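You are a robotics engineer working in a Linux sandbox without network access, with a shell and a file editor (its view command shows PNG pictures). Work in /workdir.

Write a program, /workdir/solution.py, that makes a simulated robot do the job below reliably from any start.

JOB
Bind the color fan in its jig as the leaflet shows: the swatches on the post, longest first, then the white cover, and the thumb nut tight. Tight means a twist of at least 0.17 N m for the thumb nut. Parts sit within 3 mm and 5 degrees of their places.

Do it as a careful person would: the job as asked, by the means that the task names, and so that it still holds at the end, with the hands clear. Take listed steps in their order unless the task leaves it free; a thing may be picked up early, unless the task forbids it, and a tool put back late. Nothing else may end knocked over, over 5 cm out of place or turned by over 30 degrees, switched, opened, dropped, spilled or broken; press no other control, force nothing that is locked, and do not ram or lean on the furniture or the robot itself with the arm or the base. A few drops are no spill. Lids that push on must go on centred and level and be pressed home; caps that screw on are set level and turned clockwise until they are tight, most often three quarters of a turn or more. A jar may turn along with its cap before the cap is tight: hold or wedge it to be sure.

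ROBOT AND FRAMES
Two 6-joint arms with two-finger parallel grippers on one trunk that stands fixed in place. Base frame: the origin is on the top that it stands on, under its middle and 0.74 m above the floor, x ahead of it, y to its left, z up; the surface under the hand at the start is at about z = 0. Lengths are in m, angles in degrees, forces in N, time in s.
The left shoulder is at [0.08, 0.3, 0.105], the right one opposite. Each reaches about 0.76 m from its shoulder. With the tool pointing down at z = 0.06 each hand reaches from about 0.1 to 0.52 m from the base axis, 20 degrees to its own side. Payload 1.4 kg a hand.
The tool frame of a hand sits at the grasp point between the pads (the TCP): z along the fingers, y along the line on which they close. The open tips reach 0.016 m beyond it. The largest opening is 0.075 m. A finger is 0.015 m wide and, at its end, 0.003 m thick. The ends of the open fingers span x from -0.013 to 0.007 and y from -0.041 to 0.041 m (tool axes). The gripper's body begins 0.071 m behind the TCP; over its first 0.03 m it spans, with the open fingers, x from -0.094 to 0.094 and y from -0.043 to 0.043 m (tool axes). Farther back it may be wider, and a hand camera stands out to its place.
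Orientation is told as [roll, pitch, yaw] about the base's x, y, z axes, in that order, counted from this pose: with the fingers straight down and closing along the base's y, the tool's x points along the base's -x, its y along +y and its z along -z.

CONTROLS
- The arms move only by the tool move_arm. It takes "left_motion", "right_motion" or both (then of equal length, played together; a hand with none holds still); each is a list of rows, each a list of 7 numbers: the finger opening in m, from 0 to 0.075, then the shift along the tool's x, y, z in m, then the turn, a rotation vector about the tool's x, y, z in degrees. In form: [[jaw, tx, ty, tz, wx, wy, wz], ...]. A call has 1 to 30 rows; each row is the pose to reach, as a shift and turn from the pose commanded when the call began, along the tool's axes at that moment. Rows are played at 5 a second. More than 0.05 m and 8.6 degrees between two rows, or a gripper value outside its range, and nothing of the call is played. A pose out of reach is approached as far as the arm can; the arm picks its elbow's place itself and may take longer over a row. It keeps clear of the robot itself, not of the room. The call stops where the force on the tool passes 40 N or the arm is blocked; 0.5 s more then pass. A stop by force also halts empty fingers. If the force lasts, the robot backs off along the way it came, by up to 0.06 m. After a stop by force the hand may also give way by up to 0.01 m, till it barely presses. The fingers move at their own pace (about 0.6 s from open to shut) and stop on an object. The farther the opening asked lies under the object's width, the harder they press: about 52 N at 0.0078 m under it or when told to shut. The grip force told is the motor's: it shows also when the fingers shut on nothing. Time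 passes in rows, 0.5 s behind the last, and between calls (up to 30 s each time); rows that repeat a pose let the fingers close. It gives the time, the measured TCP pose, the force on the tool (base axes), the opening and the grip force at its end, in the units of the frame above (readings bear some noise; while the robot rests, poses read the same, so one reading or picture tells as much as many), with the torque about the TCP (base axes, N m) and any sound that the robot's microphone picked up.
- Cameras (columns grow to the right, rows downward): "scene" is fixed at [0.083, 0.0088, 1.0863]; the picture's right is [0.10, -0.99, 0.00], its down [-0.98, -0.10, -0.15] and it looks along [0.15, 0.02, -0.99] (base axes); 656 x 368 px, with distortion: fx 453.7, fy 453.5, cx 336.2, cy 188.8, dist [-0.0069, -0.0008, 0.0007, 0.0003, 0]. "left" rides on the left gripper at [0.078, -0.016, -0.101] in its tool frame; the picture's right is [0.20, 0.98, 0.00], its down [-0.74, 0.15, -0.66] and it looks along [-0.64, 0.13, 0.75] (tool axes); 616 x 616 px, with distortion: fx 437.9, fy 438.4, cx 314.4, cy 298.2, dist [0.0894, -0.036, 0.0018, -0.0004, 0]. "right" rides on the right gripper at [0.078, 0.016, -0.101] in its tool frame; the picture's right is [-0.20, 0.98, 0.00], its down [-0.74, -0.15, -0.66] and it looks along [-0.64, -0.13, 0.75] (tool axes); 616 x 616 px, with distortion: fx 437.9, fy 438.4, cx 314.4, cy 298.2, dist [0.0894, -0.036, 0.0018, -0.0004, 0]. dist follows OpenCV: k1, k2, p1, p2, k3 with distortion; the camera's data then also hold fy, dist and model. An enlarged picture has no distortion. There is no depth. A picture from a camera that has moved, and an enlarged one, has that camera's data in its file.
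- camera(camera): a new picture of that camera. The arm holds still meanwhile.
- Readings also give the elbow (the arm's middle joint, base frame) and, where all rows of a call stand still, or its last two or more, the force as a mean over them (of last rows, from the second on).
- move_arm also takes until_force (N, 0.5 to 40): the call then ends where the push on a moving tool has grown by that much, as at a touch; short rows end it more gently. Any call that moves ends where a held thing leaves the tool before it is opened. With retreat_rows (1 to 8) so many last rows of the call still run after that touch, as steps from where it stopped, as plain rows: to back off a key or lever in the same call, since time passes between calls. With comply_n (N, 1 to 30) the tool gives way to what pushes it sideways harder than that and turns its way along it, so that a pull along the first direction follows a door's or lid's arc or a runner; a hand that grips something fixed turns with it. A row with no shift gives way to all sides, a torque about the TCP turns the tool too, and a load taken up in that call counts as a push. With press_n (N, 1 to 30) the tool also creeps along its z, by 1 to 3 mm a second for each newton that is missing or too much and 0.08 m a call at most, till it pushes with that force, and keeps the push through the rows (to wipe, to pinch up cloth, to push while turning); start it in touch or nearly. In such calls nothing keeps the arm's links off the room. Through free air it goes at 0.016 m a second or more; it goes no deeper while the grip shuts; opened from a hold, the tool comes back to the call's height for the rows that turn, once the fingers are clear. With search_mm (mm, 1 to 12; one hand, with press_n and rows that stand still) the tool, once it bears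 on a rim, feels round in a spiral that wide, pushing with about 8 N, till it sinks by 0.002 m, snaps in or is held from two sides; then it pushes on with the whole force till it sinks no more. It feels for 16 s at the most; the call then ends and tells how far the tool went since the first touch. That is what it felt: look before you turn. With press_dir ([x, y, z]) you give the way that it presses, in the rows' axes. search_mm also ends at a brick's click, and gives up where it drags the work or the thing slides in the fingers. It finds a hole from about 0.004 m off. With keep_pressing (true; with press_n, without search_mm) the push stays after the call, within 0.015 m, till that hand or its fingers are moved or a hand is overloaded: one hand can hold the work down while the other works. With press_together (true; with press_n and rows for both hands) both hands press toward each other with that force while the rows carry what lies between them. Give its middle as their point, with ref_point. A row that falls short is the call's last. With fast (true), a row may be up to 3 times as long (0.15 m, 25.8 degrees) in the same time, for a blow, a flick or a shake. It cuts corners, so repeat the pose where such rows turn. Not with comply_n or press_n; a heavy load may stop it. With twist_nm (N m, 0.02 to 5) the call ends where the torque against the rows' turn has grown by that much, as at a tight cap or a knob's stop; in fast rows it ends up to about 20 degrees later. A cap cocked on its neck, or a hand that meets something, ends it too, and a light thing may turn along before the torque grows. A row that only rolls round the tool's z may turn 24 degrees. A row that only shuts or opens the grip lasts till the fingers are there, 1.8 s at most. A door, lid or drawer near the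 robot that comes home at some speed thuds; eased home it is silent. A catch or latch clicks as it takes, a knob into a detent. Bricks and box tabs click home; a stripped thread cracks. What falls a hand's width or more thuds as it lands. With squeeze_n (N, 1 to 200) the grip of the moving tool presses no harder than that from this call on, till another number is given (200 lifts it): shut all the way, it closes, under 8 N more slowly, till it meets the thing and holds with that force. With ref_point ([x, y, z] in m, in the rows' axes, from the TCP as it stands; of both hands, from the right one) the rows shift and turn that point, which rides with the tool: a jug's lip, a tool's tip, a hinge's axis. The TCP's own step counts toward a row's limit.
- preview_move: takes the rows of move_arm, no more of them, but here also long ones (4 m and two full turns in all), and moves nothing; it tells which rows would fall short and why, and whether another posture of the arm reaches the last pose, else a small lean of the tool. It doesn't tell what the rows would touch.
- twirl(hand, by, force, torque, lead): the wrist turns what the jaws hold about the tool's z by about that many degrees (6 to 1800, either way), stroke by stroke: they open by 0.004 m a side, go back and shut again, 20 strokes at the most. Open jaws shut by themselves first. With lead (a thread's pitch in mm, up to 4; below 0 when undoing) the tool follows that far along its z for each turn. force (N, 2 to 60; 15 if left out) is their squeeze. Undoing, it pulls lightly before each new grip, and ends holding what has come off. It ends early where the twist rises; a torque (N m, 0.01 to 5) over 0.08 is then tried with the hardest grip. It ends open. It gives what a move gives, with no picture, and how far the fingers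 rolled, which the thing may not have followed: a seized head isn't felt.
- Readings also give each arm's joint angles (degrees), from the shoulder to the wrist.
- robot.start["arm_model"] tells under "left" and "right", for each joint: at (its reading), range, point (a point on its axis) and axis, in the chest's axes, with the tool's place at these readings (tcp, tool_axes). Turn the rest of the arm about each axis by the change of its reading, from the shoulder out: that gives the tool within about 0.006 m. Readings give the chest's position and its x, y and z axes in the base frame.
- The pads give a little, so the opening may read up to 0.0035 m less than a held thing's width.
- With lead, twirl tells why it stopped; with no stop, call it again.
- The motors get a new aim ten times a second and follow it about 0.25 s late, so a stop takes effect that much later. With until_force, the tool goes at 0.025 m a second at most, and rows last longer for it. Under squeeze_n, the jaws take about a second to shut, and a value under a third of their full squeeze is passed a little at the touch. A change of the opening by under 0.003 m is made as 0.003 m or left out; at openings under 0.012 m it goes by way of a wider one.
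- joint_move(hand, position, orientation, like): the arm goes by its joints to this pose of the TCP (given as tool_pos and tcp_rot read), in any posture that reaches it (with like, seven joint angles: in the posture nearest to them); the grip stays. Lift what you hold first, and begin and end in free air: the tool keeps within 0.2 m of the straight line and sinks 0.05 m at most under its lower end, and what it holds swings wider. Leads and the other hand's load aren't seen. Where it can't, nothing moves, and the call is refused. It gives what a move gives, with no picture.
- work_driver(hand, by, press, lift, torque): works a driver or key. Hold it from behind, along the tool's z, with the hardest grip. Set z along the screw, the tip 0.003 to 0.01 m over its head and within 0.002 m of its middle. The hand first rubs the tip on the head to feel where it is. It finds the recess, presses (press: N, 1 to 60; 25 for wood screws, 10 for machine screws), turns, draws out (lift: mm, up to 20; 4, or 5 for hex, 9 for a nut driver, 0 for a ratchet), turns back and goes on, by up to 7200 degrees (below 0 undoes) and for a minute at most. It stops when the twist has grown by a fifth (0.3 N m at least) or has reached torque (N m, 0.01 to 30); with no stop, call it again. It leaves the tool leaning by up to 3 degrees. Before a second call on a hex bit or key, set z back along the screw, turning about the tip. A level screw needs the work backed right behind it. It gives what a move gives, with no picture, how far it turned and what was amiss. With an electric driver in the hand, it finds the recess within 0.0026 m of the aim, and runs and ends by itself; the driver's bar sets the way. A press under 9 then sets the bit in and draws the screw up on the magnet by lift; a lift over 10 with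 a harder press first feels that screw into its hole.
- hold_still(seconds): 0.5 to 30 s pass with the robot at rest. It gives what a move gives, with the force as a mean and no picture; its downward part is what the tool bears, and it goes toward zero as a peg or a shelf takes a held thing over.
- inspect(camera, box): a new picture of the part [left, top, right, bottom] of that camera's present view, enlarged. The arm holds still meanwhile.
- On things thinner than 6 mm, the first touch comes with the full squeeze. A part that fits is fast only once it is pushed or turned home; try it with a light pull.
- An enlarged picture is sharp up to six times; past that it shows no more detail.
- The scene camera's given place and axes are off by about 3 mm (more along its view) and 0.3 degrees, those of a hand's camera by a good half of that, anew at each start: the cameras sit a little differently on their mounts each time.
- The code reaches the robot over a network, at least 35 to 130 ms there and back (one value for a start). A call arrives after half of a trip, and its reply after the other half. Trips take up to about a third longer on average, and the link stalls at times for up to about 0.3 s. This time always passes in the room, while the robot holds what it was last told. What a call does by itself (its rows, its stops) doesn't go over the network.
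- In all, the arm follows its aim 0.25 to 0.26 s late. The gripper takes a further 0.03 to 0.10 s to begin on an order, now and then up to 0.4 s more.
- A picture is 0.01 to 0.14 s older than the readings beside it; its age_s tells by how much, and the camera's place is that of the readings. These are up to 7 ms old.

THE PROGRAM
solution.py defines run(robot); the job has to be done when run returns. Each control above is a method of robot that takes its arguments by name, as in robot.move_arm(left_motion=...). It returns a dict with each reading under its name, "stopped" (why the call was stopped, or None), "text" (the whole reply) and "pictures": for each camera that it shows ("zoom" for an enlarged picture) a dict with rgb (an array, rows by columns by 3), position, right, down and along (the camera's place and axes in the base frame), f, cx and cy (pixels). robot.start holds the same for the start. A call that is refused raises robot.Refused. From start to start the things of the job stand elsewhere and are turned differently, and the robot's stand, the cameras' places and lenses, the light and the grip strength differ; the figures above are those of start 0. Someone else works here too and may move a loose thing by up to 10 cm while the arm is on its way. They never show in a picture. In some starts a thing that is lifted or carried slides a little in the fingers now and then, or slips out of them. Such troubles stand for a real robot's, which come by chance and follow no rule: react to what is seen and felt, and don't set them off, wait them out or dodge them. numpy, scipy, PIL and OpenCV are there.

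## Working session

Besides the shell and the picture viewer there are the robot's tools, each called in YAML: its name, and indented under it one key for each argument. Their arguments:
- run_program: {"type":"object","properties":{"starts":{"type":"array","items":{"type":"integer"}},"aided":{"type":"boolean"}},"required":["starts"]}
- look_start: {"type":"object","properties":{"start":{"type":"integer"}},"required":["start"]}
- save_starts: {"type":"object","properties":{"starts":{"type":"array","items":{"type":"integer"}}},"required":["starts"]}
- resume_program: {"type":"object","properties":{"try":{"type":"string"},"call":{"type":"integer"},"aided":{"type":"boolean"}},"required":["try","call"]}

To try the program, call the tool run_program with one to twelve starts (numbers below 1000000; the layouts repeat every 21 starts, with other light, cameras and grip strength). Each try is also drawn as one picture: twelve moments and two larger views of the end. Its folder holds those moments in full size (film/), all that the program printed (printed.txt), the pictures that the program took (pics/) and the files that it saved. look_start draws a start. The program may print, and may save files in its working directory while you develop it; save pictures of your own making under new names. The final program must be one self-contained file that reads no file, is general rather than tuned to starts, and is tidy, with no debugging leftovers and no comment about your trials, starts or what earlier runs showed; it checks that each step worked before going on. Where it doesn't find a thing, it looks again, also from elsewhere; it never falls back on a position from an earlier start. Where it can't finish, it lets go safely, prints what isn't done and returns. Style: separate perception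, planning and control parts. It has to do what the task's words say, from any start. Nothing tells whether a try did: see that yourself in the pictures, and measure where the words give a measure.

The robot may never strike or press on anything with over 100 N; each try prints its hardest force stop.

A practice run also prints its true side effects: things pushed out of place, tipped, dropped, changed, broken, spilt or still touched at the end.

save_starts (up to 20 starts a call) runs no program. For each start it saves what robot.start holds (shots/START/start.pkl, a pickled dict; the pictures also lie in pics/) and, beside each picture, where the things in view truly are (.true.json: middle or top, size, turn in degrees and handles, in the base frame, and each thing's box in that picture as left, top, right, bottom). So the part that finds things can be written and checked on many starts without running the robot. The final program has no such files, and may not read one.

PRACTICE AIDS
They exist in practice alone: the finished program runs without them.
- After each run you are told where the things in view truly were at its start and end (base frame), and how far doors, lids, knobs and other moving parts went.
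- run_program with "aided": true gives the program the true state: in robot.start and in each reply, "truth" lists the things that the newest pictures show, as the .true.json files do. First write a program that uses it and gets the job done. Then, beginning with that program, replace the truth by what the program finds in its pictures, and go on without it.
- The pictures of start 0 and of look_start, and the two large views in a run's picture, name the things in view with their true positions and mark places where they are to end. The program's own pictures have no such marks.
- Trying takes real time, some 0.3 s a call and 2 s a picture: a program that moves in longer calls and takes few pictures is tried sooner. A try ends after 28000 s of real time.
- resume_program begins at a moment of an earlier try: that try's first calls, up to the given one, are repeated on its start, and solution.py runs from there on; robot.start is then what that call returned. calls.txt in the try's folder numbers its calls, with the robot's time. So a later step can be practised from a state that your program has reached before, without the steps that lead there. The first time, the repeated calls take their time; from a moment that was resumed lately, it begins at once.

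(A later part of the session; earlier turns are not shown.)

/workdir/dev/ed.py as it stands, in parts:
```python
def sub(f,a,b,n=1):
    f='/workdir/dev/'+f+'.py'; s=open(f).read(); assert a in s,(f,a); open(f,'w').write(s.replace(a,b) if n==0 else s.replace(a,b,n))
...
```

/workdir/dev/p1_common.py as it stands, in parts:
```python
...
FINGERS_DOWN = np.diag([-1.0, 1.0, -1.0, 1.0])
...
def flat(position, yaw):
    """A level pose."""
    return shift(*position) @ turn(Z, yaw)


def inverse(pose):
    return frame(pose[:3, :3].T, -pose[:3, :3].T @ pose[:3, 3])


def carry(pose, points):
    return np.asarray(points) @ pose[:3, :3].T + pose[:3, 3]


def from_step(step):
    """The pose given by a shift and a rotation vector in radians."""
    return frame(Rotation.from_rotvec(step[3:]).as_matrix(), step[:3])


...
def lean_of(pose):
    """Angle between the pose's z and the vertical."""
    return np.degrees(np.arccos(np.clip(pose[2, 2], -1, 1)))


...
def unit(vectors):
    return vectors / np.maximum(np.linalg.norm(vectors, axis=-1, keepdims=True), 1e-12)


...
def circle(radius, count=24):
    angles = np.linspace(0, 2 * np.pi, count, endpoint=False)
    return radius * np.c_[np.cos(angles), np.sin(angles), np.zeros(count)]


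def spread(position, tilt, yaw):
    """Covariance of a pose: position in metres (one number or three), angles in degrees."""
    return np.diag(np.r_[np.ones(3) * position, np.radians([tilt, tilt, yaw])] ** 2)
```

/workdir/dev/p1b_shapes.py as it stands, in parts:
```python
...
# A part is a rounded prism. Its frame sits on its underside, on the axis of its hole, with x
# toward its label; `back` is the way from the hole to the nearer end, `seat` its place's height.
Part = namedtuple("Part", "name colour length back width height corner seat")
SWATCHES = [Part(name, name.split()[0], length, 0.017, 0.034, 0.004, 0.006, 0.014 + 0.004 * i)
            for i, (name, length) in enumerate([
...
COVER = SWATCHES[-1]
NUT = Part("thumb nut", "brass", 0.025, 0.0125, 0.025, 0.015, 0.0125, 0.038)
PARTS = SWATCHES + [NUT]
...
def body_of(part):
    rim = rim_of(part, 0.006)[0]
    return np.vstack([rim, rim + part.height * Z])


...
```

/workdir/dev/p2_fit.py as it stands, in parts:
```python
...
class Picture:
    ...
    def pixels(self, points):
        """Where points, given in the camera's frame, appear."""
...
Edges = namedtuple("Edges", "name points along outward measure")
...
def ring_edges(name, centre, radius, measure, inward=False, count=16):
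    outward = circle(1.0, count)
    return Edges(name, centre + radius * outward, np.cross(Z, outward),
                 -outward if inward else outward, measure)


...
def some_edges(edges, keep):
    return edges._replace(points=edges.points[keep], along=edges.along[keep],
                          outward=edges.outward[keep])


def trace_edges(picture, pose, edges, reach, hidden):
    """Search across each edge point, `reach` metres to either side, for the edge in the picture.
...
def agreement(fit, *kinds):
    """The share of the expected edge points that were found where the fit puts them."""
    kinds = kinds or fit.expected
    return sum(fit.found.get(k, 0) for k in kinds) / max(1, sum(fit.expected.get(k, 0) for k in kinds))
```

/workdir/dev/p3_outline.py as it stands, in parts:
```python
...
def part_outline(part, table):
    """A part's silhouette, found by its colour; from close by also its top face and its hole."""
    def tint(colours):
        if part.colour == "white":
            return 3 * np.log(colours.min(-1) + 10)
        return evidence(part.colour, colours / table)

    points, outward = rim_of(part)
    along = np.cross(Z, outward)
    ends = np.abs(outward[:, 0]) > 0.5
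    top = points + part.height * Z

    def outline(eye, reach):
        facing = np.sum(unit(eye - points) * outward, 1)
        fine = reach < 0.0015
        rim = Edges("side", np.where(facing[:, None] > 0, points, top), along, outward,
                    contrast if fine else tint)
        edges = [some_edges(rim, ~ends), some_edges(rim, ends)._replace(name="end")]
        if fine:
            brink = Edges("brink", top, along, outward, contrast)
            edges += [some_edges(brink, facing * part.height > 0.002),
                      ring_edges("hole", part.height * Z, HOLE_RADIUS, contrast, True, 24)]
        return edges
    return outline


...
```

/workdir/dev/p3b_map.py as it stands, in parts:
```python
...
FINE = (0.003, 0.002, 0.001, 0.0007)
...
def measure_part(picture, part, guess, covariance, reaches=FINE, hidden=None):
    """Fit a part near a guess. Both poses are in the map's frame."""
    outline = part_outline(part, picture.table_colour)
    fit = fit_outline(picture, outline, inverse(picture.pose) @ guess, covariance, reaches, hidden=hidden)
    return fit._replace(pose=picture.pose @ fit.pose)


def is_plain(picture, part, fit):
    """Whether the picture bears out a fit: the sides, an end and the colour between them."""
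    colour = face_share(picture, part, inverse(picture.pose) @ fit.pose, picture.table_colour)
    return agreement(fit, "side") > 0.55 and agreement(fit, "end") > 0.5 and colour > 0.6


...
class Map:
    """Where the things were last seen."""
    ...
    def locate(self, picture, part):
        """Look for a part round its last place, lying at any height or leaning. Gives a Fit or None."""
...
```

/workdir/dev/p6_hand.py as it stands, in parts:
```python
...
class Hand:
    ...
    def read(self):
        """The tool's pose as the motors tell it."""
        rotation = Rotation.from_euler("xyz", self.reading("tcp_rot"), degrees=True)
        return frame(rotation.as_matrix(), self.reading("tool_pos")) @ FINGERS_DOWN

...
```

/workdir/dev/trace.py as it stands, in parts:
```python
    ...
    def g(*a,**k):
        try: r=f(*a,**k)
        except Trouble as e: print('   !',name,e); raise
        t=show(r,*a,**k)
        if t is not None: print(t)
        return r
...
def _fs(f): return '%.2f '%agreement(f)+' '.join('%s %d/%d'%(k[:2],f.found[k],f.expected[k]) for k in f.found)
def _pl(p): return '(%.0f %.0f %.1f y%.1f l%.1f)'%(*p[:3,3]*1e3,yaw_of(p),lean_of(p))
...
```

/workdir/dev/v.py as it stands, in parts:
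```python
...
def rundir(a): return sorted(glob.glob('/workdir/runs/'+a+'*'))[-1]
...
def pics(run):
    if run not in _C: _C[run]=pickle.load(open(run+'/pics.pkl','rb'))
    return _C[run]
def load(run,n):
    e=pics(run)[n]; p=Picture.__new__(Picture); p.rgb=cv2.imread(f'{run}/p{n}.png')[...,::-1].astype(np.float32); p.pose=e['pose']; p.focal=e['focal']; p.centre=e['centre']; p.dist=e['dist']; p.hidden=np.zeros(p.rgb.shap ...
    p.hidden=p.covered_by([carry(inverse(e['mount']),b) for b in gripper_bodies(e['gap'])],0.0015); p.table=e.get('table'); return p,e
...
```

View /workdir/m.png

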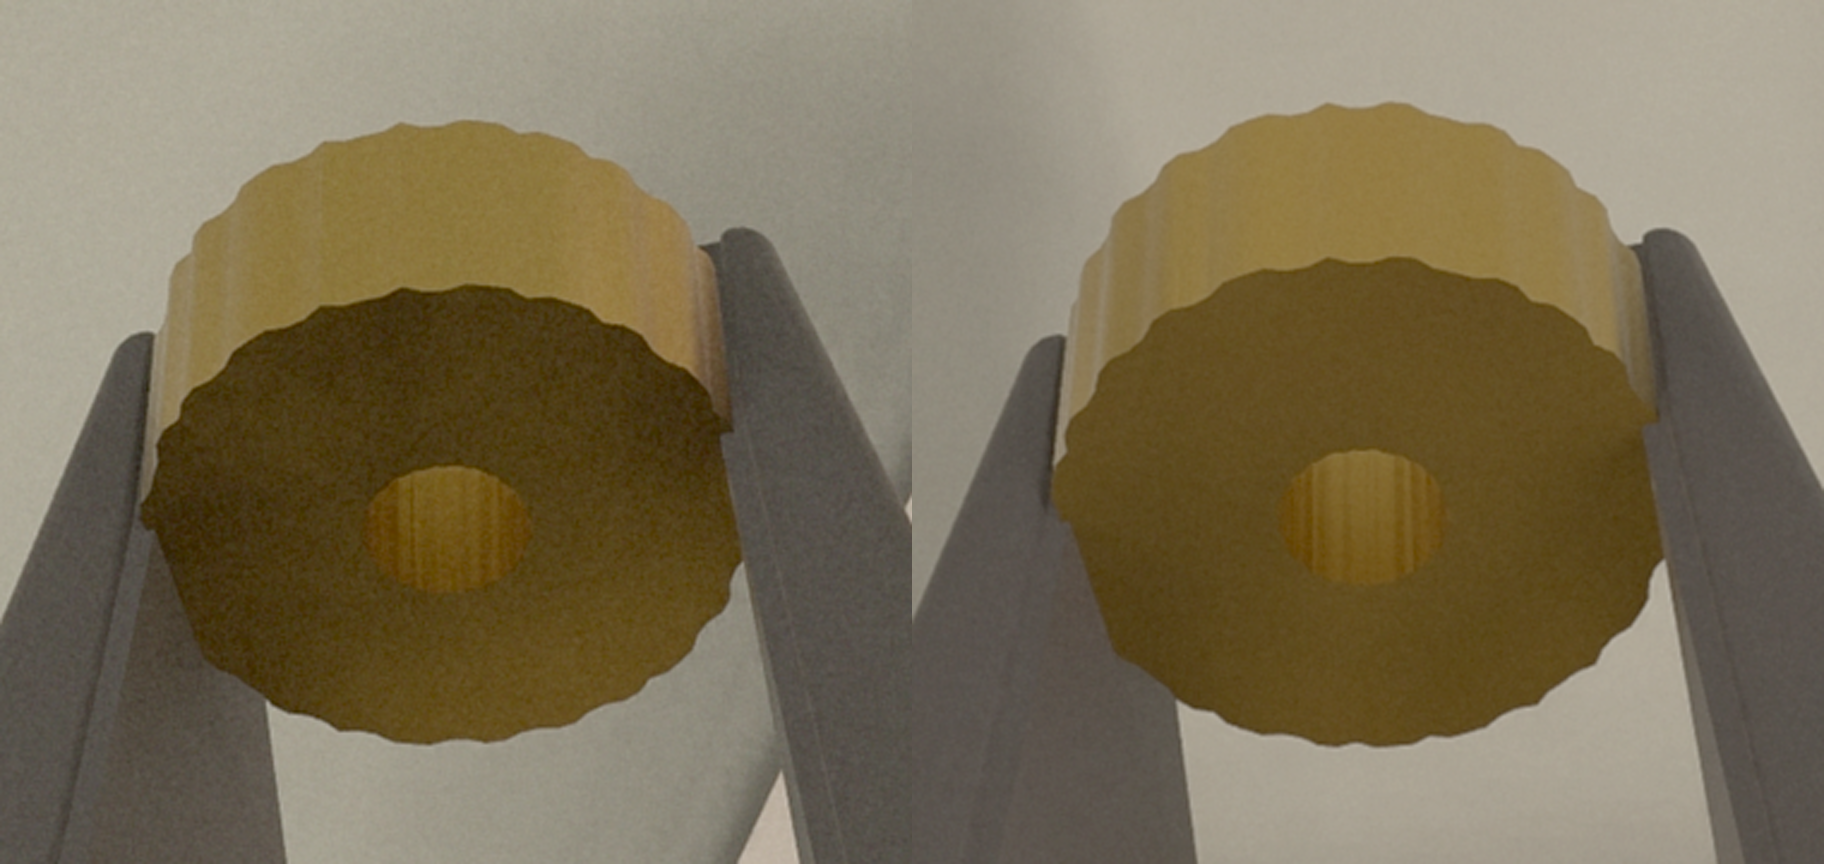

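```bash
cd /workdir; sed -n 28,48p runs/018_start2/calls.log | cut -c1-260; cat > dev/n1.py <<'E'
exec(open('/workdir/dev/v.py').read().split("if __name__")[0])
import cv2
def ol(R,H,r):
    o=circle(1.0,120); al=np.cross(Z,o)
    def outline(eye,reach):
        P=R*o; facing=np.sum(unit(eye-P)*o,1); top=P+H*Z
        return [Edges('side',np.where(facing[:,None]>0,P,top),al,o,contrast),some_edges(Edges('brink',top,al,o,contrast),facing*H>0.002),ring_edges('hole',H*Z,r,contrast,True,48)]
    return outline
from scipy.optimize import least_squares
for run in('018_start2','018_start4'):
    run=rundir(run)
    for n,e in enumerate(pics(run)):
        if n>13 or not e['fits'] or (e['region'] is None and n>7): continue
        fits=dict(e['fits'])
        if 'thumb nut' not in fits: continue
        p,e=load(run,n); pose=inverse(p.pose)@fits['thumb nut']; g=np.array([0.0125,0.015,0.0033])
        for it in range(4):
            T=[(E,trace_edges(p,pose,E,0.0009 if it<2 else 0.0007,p.hidden)) for E in ol(*g)(inverse(pose)[:3,3],0)]
            def res(v):
                q=pose@from_step(np.r_[v[:5],0]); out=[]
                for E,t in T:
                    P,px,nn,f=t; P=P.copy(); P[:,:2]*=(v[6]/g[2] if E.name=='hole' else 1); P[:,2]*=v[5]/g[1]
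                    out.append((((p.pixels(carry(q,P))-px)*nn).sum(1))[f]*(2 if E.name=='hole' else 1))
                return np.concatenate(out)
            s=least_squares(res,np.r_[np.zeros(5),g[1],g[2]],loss='soft_l1',x_scale=[1e-3]*3+[1e-2]*2+[1e-3]*2); v=s.x
            pose=pose@from_step(np.r_[v[:5],0]); g[1:]=v[5:]
        w=p.pose@pose; t=e['mount']@pose
        k=-p.pose[2,3]/(w[2,3]-p.pose[2,3]); ky=-e['mount'][1,3]/(t[1,3]-e['mount'][1,3])
        print(run[-6:],n,e['region'] is not None,'H %.2f r %.2f'%tuple(g[1:]*1e3),'lean %.1f'%lean_of(w),'R from table %.2f'%(12.5*k) if not e['part'] else 'R from y %.2f'%(12.5*ky),(t[:3,3]*1e3).round(1),'rms %.2f'%res(np.r_[np.zeros(5),g[1:]]).std(),'gap %.1f'%(e['gap']*1e3))
E
python dev/n1.py
```

```text
 4.5 28 36.8 move_arm r 2x jaw 41 [-1.1, 0.2, 3.2] [0.5, -0.4, -0.0]  -> [456.4, -18.8, 16.9] [-1.2, -3.8, -66.3] F [-11.0, -6.6, -0.2] T [0.08, -0.02, 0.06] q [31.5, 54.1, 49.6, 78.0, 93.6, 97.9] 40.9 0.0  
 1.4 29 camera {'camera': 'right'}
 3.5 30 37.9 move_arm r 2x jaw 41 [-1.4, 0.1, 4.1] [0.3, -0.6, 0.3]  -> [457.5, -20.2, 17.3] [-1.2, -3.7, -66.5] F [-1.6, -1.1, 2.9] T [0.03, -0.06, 0.01] q [31.2, 54.2, 49.5, 78.1, 93.5, 97.8] 40.9 0.0  
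 1.4 31 camera {'camera': 'right'}
 3.2 32 39.0 move_arm r 2x jaw 41 [-1.2, 0.1, 3.7] [0.5, -0.6, 0.2]  -> [457.8, -20.7, 17.1] [-1.8, -3.9, -66.5] F [-9.4, -5.5, 2.5] T [0.03, -0.12, -0.04] q [31.2, 55.1, 47.7, 79.4, 93.6, 97.8] 40.9 0.0  
 5.3 33 40.4 move_arm r 3x jaw 0 [0.0, 0.0, 0.0] [0.0, 0.0, 0.0]  -> [462.4, -18.6, 17.0] [-0.5, -4.0, -66.9] F [1.7, 1.8, 4.2] T [-0.05, 0.09, 0.02] q [31.2, 55.0, 48.1, 78.0, 93.9, 98.2] 23.1 57.5  
10.4 34 42.6 move_arm r 8x jaw 0 [1.5, 3.6, -28.9] [-1.8, 1.5, 0.4]  -> [461.9, -17.4, 30.3] [-0.9, -3.8, -67.0] F [9.7, 6.5, 0.5] T [-0.03, 0.02, -0.06] q [31.3, 55.8, 43.4, 82.2, 93.7, 98.4] 23.1 56.7  
 8.4 35 44.4 move_arm r 6x jaw 0 [-3.3, 2.8, -58.3] [-5.5, 0.9, 0.3]  -> [465.6, -17.5, 84.4] [4.3, -3.2, -67.6] F [8.6, 5.2, 2.1] T [-0.04, 0.06, 0.03] q [31.1, 50.7, 40.7, 84.8, 93.8, 98.4] 23.1 57.9  
 1.5 36 camera {'camera': 'right'}
 1.6 37 inspect {'camera': 'right', 'box': [210, 156, 420, 366]}
26.3 38 49.6 move_arm r 22x jaw 0 [49.2, -139.3, -17.9] [0.0, 9.3, -110.7]  -> [317.3, -25.4, 93.5] [1.8, 0.7, 43.5] F [2.5, 2.9, 1.8] T [-0.05, 0.03, 0.01] q [45.8, 34.9, 66.2, 79.5, 88.2, 2.3] 23.1 56.7  
 2.6 39 camera {'camera': 'right'}
 8.0 40 51.2 move_arm r 4x jaw 0 [-0.6, -0.3, 11.0] [-0.4, 0.7, -0.1]  -> [318.9, -24.3, 83.0] [2.0, 1.2, 43.6] F [1.3, 0.1, 1.1] T [-0.04, -0.01, -0.04] q [45.7, 35.8, 67.2, 78.1, 88.0, 2.1] 23.1 57.2  
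 1.5 41 camera {'camera': 'right'}
 6.3 42 52.6 move_arm r 3x jaw 0 [0.9, -0.5, 7.8] [-0.1, 0.2, 0.1]  -> [316.6, -25.3, 74.7] [2.4, 1.7, 43.5] F [-0.2, 0.9, 0.8] T [-0.03, 0.02, 0.01] q [45.6, 35.8, 69.2, 76.6, 87.6, 2.1] 23.1 57.5  
 1.9 43 camera {'camera': 'right'}
 8.8 44 54.4 move_arm r 5x jaw 0 [-0.7, -1.2, 9.2] [0.1, -0.1, 0.1]  -> [317.5, -25.0, 66.6] [2.4, 1.5, 43.5] F [-0.1, -0.4, 0.3] T [-0.01, 0.01, -0.02] q [45.6, 35.9, 71.0, 74.6, 87.6, 2.1] 23.1 57.1  
 1.9 45 camera {'camera': 'right'}
108.4 46 82.7 twirl r  {'hand': 'right', 'force': 15, 'by': 120, 'lead': 1} -> [318.8, -25.2, 63.5] [-1.6, 2.4, -51.5] F [1.0, 0.4, 0.1] T [-0.04, 0.06, 0.03] q [39.0, 25.0, 88.5, 68.1, 87.6, 90.4] 0.0 44.1 the grip shut on nothing fingers rolled: 100.0 | stro
 2.5 47 camera {'camera': 'right'}
 2.0 48 inspect {'camera': 'right', 'box': [219, 150, 419, 350]}
start2 1 False H 11.14 r 3.33 lean 0.1 R from table 12.50 [-3.3 -8.  86.5] rms 0.34 gap 40.9
start2 2 False H 11.71 r 3.39 lean 0.2 R from table 12.43 [ 4.3 -0.6 36.2] rms 0.55 gap 40.9
start2 3 False H 11.44 r 3.44 lean 0.6 R from table 12.45 [ 2.8  1.1 16.8] rms 0.38 gap 40.9
start2 4 False H 11.16 r 3.45 lean 0.3 R from table 12.48 [ 2.9  0.9 14.9] rms 0.31 gap 40.9
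start2 5 False H 11.28 r 3.41 lean 0.4 R from table 12.47 [ 2.8  0.9 14.9] rms 0.32 gap 40.9
start2 6 False H 11.22 r 3.42 lean 0.5 R from table 12.39 [ 3.   0.9 14.9] rms 0.29 gap 40.9
start2 7 False H 11.29 r 3.41 lean 0.5 R from table 12.41 [ 2.9  0.9 15.1] rms 0.31 gap 40.9
start2 9 True H 11.07 r 3.44 lean 4.2 R from y 12.37 [ 3.1 -0.2 13.4] rms 1.09 gap 23.1
start4 1 False H 11.37 r 3.37 lean 0.6 R from table 12.70 [ 3.3  1.8 86.2] rms 0.30 gap 40.9
start4 2 False H 14.02 r 3.43 lean 1.1 R from table 12.60 [ 0.5  0.3 41.5] rms 0.62 gap 40.9
start4 3 False H 13.88 r 3.42 lean 0.4 R from table 12.70 [ 0.5 -0.6 24.9] rms 0.55 gap 40.9
start4 4 False H 13.98 r 3.42 lean 0.4 R from table 12.70 [ 1.7 -0.3 18.2] rms 0.60 gap 40.9
start4 5 False H 14.28 r 3.41 lean 0.4 R from table 12.65 [ 1.7 -0.3 18.7] rms 0.53 gap 40.9
start4 6 False H 14.11 r 3.42 lean 0.4 R from table 12.66 [ 1.8 -0.3 18.5] rms 0.51 gap 40.9
start4 7 False H 14.18 r 3.42 lean 0.4 R from table 12.64 [ 1.6 -0.3 18.8] rms 0.55 gap 40.9
start4 9 True H 11.30 r 3.44 lean 0.2 R from y 12.27 [ 2.8 -0.3 14.7] rms 1.19 gap 23.1
```

```bash
cd /workdir; python - <<'E'
import cv2,numpy as np
a=[cv2.imread('/workdir/runs/018_start%d/p%d.png'%(s,n)) for s,n in((2,14),(2,15),(4,14),(4,16),(4,18),(4,3))]
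a=[np.clip((i/255.)**0.7*255,0,255).astype(np.uint8) for i in a]
a[5]=cv2.resize(a[5][170:324,240:394],(616,616),interpolation=cv2.INTER_CUBIC)
cv2.imwrite('/workdir/m.png',np.vstack([np.hstack(a[:3]),np.hstack(a[3:])]))
E
ls runs/018_start2/film
```

```text
00_0s.png
01_0s.png
02_5s.png
03_10s.png
04_20s.png
05_29s.png
06_34s.png
07_40s.png
08_50s.png
09_83s.png
10_90s.png
11_90s.png
```

View /workdir/m.png

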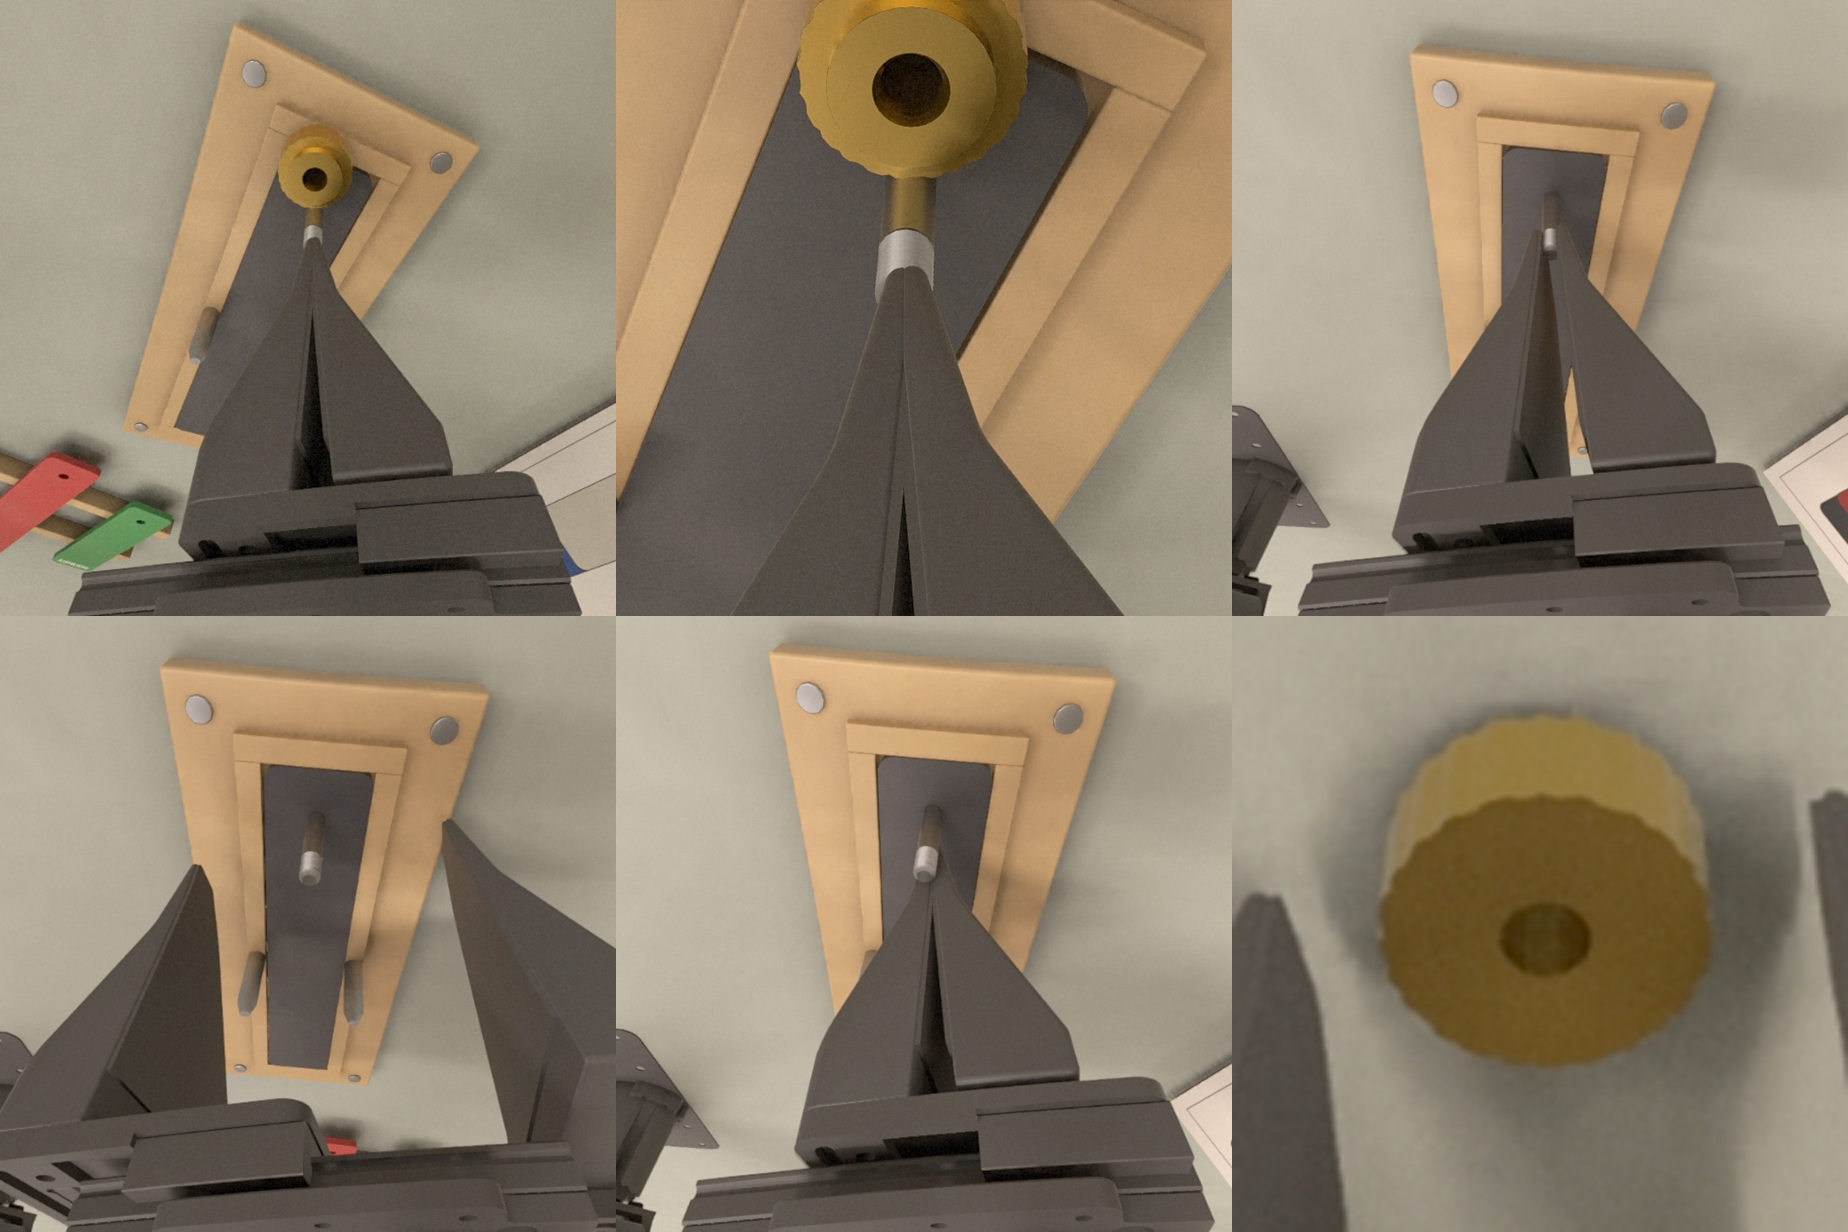

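```bash
cd /workdir/dev; cat ed.py; cat > /tmp/ed1.py <<'E'
exec(open('/workdir/dev/ed.py').read())
sub('p1b_shapes.py','''# toward its label; `back` is the way from the hole to the nearer end, `seat` its place's height.
Part = namedtuple("Part", "name colour length back width height corner seat")''','''# toward its label; `back` is the way from the hole to the nearer end, `seat` its place's height.
# The nut's wheel stands on a narrower collar, which is `foot` high and hidden from above.
Part = namedtuple("Part", "name colour length back width height corner seat foot", defaults=[0.0])''')
sub('p1b_shapes.py','NUT = Part("thumb nut", "brass", 0.025, 0.0125, 0.025, 0.015, 0.0125, 0.038)','NUT = Part("thumb nut", "brass", 0.0241, 0.01205, 0.0241, 0.015, 0.01205, 0.038, 0.0041)')
sub('p1b_shapes.py','return np.vstack([rim, rim + part.height * Z])','return np.vstack([rim + part.foot * Z, rim + part.height * Z])')
sub('p3_outline.py','''    top = points + part.height * Z

    def outline(eye, reach):
        facing = np.sum(unit(eye - points) * outward, 1)
        fine = reach < 0.0015
        rim = Edges("side", np.where(facing[:, None] > 0, points, top), along, outward,''','''    bottom, top = points + part.foot * Z, points + part.height * Z

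    def outline(eye, reach):
        facing = np.sum(unit(eye - bottom) * outward, 1)
        fine = reach < 0.0015
        rim = Edges("side", np.where(facing[:, None] > 0, bottom, top), along, outward,''')
sub('p3_outline.py','facing * part.height > 0.002','facing * (part.height - part.foot) > 0.002')
E
python /tmp/ed1.py; cat > n2.py <<'E'
exec(open('/workdir/dev/v.py').read().split("if __name__")[0])
exec(open('/workdir/dev/trace.py').read().split('def _look')[0].split('PICS=[]')[1])
for run in('018_start2','018_start4'):
    run=rundir(run); pose=None
    for n,e in enumerate(pics(run)):
        if n>12 or not e['fits']: continue
        fits=dict(e['fits'])
        if 'thumb nut' not in fits: continue
        p,e=load(run,n); T=p.pose@inverse(e['mount'])
        if n==1:
            W=Map(); W.loose[NUT]=flat((*fits['thumb nut'][:2,3],0),0); f=W.locate(p,NUT)
        elif not e['part']: f=measure_part(p,NUT,pose,spread(0.003,1,1.5),(0.005,*FINE))
        elif e['region'] is None: f=measure_part(p,NUT,T@held,spread(0.002,2,1.5),FINE)
        else: f=measure_part(p,NUT,T@held,spread(0.0012,1,1),(0.0008,0.0005,0.0003))
        pose=f.pose; held=inverse(T)@pose
        print(run[-6:],n,_pl(pose),(held[:3,3]*1e3).round(1),'%.1f'%lean_of(held@FINGERS_DOWN),_fs(f),is_plain(p,NUT,f),np.sqrt(np.diag(f.covariance))[:3]*1e3)
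E
python n2.py
```

```text
def sub(f,a,b,n=1):
    f='/workdir/dev/'+f+'.py'; s=open(f).read(); assert a in s,(f,a); open(f,'w').write(s.replace(a,b) if n==0 else s.replace(a,b,n))
def cut(f,a,b,new):
    f='/workdir/dev/'+f+'.py'; s=open(f).read(); i=s.index(a); j=s.index(b,i) if b else len(s); open(f,'w').write(s[:i]+new+s[j:])
start2 1 (459 -22 -7.3 y0.1 l4.4) [-6.  -9.  93.8] 6.2 0.98 br 16/16 en 34/36 ho 24/24 si 20/20 True [0.1899 0.3607 0.9515]
start2 2 (459 -23 -7.4 y0.1 l4.0) [ 1.3 -1.2 43.1] 0.3 0.86 br 19/20 en 30/36 ho 24/24 si 13/20 True [0.149  0.4113 0.6236]
start2 3 (458 -23 -8.3 y0.1 l4.4) [-1.3  0.5 24.9] 0.5 0.74 br 16/21 en 23/36 ho 19/24 si 17/20 True [0.1627 0.4314 0.5555]
start2 4 (459 -24 -8.4 y0.1 l4.6) [-1.6  0.3 23.5] 0.4 0.70 br 16/21 en 24/36 ho 19/24 si 12/20 True [0.1576 0.4379 0.5566]
start2 5 (459 -25 -8.3 y0.1 l4.7) [-1.6  0.1 23.3] 0.9 0.77 br 17/21 en 25/36 ho 22/24 si 14/20 True [0.1586 0.4447 0.5678]
start2 6 (458 -24 -9.8 y0.1 l5.2) [-2.1  0.1 24.1] 0.8 0.72 br 16/21 en 25/36 ho 19/24 si 13/20 True [0.1618 0.4377 0.573 ]
start2 7 (459 -25 -9.1 y0.1 l5.2) [-1.8 -0.  23.8] 1.0 0.71 br 15/21 en 21/36 ho 21/24 si 15/20 True [0.1699 0.4512 0.5872]
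start2 8 (468 -23 57.4 y-0.8 l5.9) [-3.4 -1.6 24.9] 1.7 0.83 br 14/14 en 12/16 ho 21/24 si 13/18 True [0.2526 0.4778 0.642 ]
start2 9 (469 -24 57.3 y-0.8 l5.8) [-3.7 -1.4 24.9] 2.2 0.78 br 13/15 en 9/15 ho 20/24 si 15/19 True [0.1251 0.2323 0.3032]
start2 10 (319 -23 66.7 y110.1 l1.5) [-4.3 -1.6 25.8] 2.3 0.80 br 12/13 en 9/16 ho 19/24 si 17/18 True [0.2931 0.4508 0.6419]
start2 11 (320 -22 56.2 y110.2 l1.0) [-4.1 -1.8 25.7] 2.2 0.83 br 14/14 en 11/16 ho 18/24 si 17/18 True [0.3041 0.4888 0.6591]
start2 12 (318 -23 47.9 y110.1 l0.6) [-4.2 -1.6 25.7] 2.4 0.84 br 12/13 en 11/15 ho 18/24 si 18/18 True [0.2791 0.4201 0.602 ]
start4 1 (117 -145 -3.3 y0.1 l3.3) [ 1.3  1.5 92.5] 3.1 0.92 br 16/16 en 30/36 ho 24/24 si 18/20 True [0.3561 0.2219 0.8721]
start4 2 (117 -144 -1.7 y0.1 l3.3) [-1.4  0.2 44.4] 3.5 0.94 br 19/19 en 31/36 ho 24/24 si 19/20 True [0.3147 0.1386 0.5791]
start4 3 (118 -144 -1.4 y0.1 l3.1) [-1.8 -0.8 28.3] 2.5 0.86 br 20/20 en 25/36 ho 24/24 si 17/20 True [0.3895 0.1615 0.5571]
start4 4 (118 -144 -1.5 y0.1 l2.9) [-0.6 -0.6 21.6] 1.7 0.84 br 20/20 en 23/36 ho 24/24 si 17/20 True [0.4715 0.1731 0.589 ]
start4 5 (118 -144 -1.4 y0.1 l2.8) [-0.4 -0.6 21.6] 1.1 0.82 br 20/20 en 23/36 ho 24/24 si 15/20 True [0.4464 0.1643 0.5488]
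start4 6 (118 -144 -1.3 y0.1 l2.6) [-0.2 -0.6 21.5] 0.5 0.80 br 21/21 en 21/36 ho 24/24 si 15/20 True [0.4535 0.1644 0.5454]
start4 7 (118 -144 -1.3 y0.1 l2.5) [-0.2 -0.6 21.4] 0.5 0.82 br 21/21 en 22/36 ho 24/24 si 16/20 True [0.434  0.1594 0.5269]
start4 8 (119 -141 64.0 y-0.3 l4.4) [-1.8 -1.  23.7] 2.3 0.77 br 13/14 en 22/31 ho 19/24 si 2/4 False [0.4263 0.2141 0.5942]
start4 9 (119 -141 64.2 y-0.3 l4.6) [-1.9 -1.  23.6] 2.6 0.75 br 13/15 en 21/33 ho 20/24 si 3/4 True [0.18   0.0916 0.2517]
start4 10 (265 -24 64.9 y49.8 l0.9) [-2.4 -1.2 24.3] 3.0 0.89 br 12/13 en 26/31 ho 24/24 si 2/4 False [0.3961 0.2256 0.5792]
start4 11 (268 -24 58.9 y49.8 l0.1) [-2.6 -1.2 24.5] 3.1 0.90 br 12/13 en 27/31 ho 24/24 si 2/4 False [0.3912 0.2367 0.5775]
start4 12 (268 -25 52.0 y49.9 l0.5) [-2.8 -1.1 24.7] 3.4 0.93 br 12/13 en 28/31 ho 24/24 si 3/4 True [0.3959 0.246  0.5862]Traceback (most recent call last):
  File "/tmp/ed1.py", line 2, in <module>
    sub('p1b_shapes.py','''# toward its label; `back` is the way from the hole to the nearer end, `seat` its place's height.
    ~~~^^^^^^^^^^^^^^^^^^^^^^^^^^^^^^^^^^^^^^^^^^^^^^^^^^^^^^^^^^^^^^^^^^^^^^^^^^^^^^^^^^^^^^^^^^^^^^^^^^^^^^^^^^^^^^^^^^^^^
    Part = namedtuple("Part", "name colour length back width height corner seat")''','''# toward its label; `back` is the way from the hole to the nearer end, `seat` its place's height.
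    ^^^^^^^^^^^^^^^^^^^^^^^^^^^^^^^^^^^^^^^^^^^^^^^^^^^^^^^^^^^^^^^^^^^^^^^^^^^^^^^^^^^^^^^^^^^^^^^^^^^^^^^^^^^^^^^^^^^^^^^^^^^^^^^^^^^^^^^^^^^^^^^^^^^^^^^^^^^^^^^^^^^^^^^^^^^^^^^^^^^^^
    # The nut's wheel stands on a narrower collar, which is `foot` high and hidden from above.
    ^^^^^^^^^^^^^^^^^^^^^^^^^^^^^^^^^^^^^^^^^^^^^^^^^^^^^^^^^^^^^^^^^^^^^^^^^^^^^^^^^^^^^^^^^^
    Part = namedtuple("Part", "name colour length back width height corner seat foot", defaults=[0.0])''')
    ^^^^^^^^^^^^^^^^^^^^^^^^^^^^^^^^^^^^^^^^^^^^^^^^^^^^^^^^^^^^^^^^^^^^^^^^^^^^^^^^^^^^^^^^^^^^^^^^^^^^^^
  File "<string>", line 2, in sub
FileNotFoundError: [Errno 2] No such file or directory: '/workdir/dev/p1b_shapes.py.py'
```

```bash
cd /workdir/dev; sed -i "s/\.py',/',/" /tmp/ed1.py; cat >> /tmp/ed1.py <<'E'
sub('p3_outline','''    return agreement(fit, "side") > 0.55 and agreement(fit, "end") > 0.5 and colour > 0.6''','''    if part is NUT:
        return agreement(fit) > 0.6 and colour > 0.6
    return agreement(fit, "side") > 0.55 and agreement(fit, "end") > 0.5 and colour > 0.6''')
E
python /tmp/ed1.py; python n2.py
```

```text
start2 1 (458 -17 2.0 y-0.0 l0.2) [-0.6 -7.4 84.5] 3.0 0.96 br 16/16 en 32/36 ho 24/24 si 20/20 True [0.2623 0.4231 0.7729]
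start2 2 (458 -16 0.2 y-0.0 l0.3) [ 7.3  0.  35. ] 3.8 0.99 br 20/20 en 36/36 ho 24/24 si 19/20 True [0.1395 0.3575 0.436 ]
start2 3 (456 -15 -0.3 y-0.0 l0.5) [ 6.   1.7 16.4] 4.1 1.00 br 20/20 en 36/36 ho 24/24 si 20/20 True [0.1394 0.3203 0.3344]
start2 4 (457 -16 -0.7 y-0.0 l0.6) [ 5.7  1.5 15.2] 3.6 1.00 br 20/20 en 36/36 ho 24/24 si 20/20 True [0.1328 0.3139 0.3306]
start2 5 (458 -17 -0.6 y-0.0 l0.5) [ 5.8  1.5 15. ] 3.6 1.00 br 19/19 en 36/36 ho 24/24 si 20/20 True [0.1375 0.3172 0.3352]
start2 6 (457 -15 -1.4 y-0.0 l0.7) [ 5.9  1.5 15.1] 3.7 1.00 br 19/19 en 36/36 ho 24/24 si 20/20 True [0.1377 0.3175 0.3348]
start2 7 (458 -17 -1.1 y-0.0 l0.6) [ 5.9  1.4 15.1] 3.7 1.00 br 20/20 en 36/36 ho 24/24 si 20/20 True [0.1357 0.3129 0.3298]
start2 8 (466 -14 67.2 y-0.9 l4.3) [ 5.6  0.3 14.6] 3.8 0.97 br 13/13 en 14/14 ho 22/24 si 18/18 True [0.226  0.4072 0.4353]
start2 9 (466 -14 67.8 y-0.9 l4.3) [ 5.9  0.4 14. ] 3.5 1.00 br 13/13 en 15/15 ho 24/24 si 18/18 True [0.0935 0.19   0.2062]
start2 10 (310 -28 78.2 y110.1 l4.4) [ 5.7  0.2 14.4] 3.8 0.94 br 13/13 en 14/14 ho 20/24 si 18/18 True [0.2236 0.4224 0.4474]
start2 11 (312 -27 67.6 y110.2 l4.9) [ 5.7  0.3 14.5] 3.8 0.96 br 13/13 en 14/14 ho 21/24 si 18/18 True [0.2204 0.4113 0.4394]
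start2 12 (309 -28 59.6 y110.1 l5.7) [ 5.8  0.3 14.3] 3.9 0.96 br 13/13 en 14/14 ho 21/24 si 18/18 True [0.2214 0.4005 0.429 ]
start4 1 (112 -144 5.3 y0.0 l0.6) [ 5.9  2.3 83.8] 0.9 0.93 br 15/15 en 33/36 ho 24/24 si 16/20 True [0.3954 0.3034 0.7465]
start4 2 (111 -143 5.8 y0.0 l0.7) [ 4.1  1.3 36.9] 0.5 0.98 br 18/18 en 36/36 ho 24/24 si 18/20 True [0.3024 0.1617 0.4441]
start4 3 (112 -143 5.4 y0.0 l0.6) [ 3.8  0.2 21.5] 1.1 1.00 br 19/19 en 36/36 ho 24/24 si 20/20 True [0.286  0.1402 0.3588]
start4 4 (112 -143 5.0 y0.0 l0.5) [ 5.   0.5 15. ] 1.8 1.00 br 19/19 en 36/36 ho 24/24 si 20/20 True [0.2802 0.1364 0.3267]
start4 5 (112 -143 4.9 y0.0 l0.5) [ 5.   0.4 15.1] 2.1 1.00 br 19/19 en 36/36 ho 24/24 si 20/20 True [0.2838 0.1376 0.3264]
start4 6 (112 -143 4.8 y0.0 l0.5) [ 5.1  0.4 15.1] 2.6 1.00 br 19/19 en 36/36 ho 24/24 si 20/20 True [0.2875 0.1374 0.3259]
start4 7 (113 -143 4.8 y0.0 l0.5) [ 5.   0.4 15.1] 2.5 1.00 br 19/19 en 36/36 ho 24/24 si 20/20 True [0.2872 0.1373 0.3261]
start4 8 (111 -139 72.4 y-0.4 l0.5) [ 5.5  0.2 15.1] 2.2 0.93 br 13/13 en 31/31 ho 19/24 si 2/2 True [0.362  0.2182 0.4342]
start4 9 (111 -139 72.7 y-0.4 l0.2) [ 5.6  0.2 14.8] 2.1 0.97 br 14/14 en 32/32 ho 22/24 si 2/2 True [0.1874 0.1036 0.2113]
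start4 10 (259 -29 74.7 y49.7 l5.5) [ 5.6  0.2 15. ] 2.2 0.99 br 13/13 en 31/31 ho 24/24 si 2/3 True [0.3667 0.2139 0.4313]
start4 11 (262 -29 68.9 y49.8 l5.3) [ 5.6  0.2 15. ] 2.2 0.99 br 13/13 en 31/31 ho 24/24 si 2/3 True [0.3581 0.2154 0.4229]
start4 12 (262 -30 62.5 y50.0 l5.9) [ 5.7  0.3 14.7] 2.3 1.00 br 13/13 en 31/31 ho 24/24 si 2/2 True [0.355  0.2135 0.42  ]Traceback (most recent call last):
  File "/tmp/ed1.py", line 20, in <module>
    sub('p3_outline','''    return agreement(fit, "side") > 0.55 and agreement(fit, "end") > 0.5 and colour > 0.6''','''    if part is NUT:
    ~~~^^^^^^^^^^^^^^^^^^^^^^^^^^^^^^^^^^^^^^^^^^^^^^^^^^^^^^^^^^^^^^^^^^^^^^^^^^^^^^^^^^^^^^^^^^^^^^^^^^^^^^^^^^^^^^^^^^^^^^^^^^^^^^^^^^^^
            return agreement(fit) > 0.6 and colour > 0.6
            ^^^^^^^^^^^^^^^^^^^^^^^^^^^^^^^^^^^^^^^^^^^^
        return agreement(fit, "side") > 0.55 and agreement(fit, "end") > 0.5 and colour > 0.6''')
        ^^^^^^^^^^^^^^^^^^^^^^^^^^^^^^^^^^^^^^^^^^^^^^^^^^^^^^^^^^^^^^^^^^^^^^^^^^^^^^^^^^^^^^^^^
  File "<string>", line 2, in sub
AssertionError: ('/workdir/dev/p3_outline.py', '    return agreement(fit, "side") > 0.55 and agreement(fit, "end") > 0.5 and colour > 0.6')
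```

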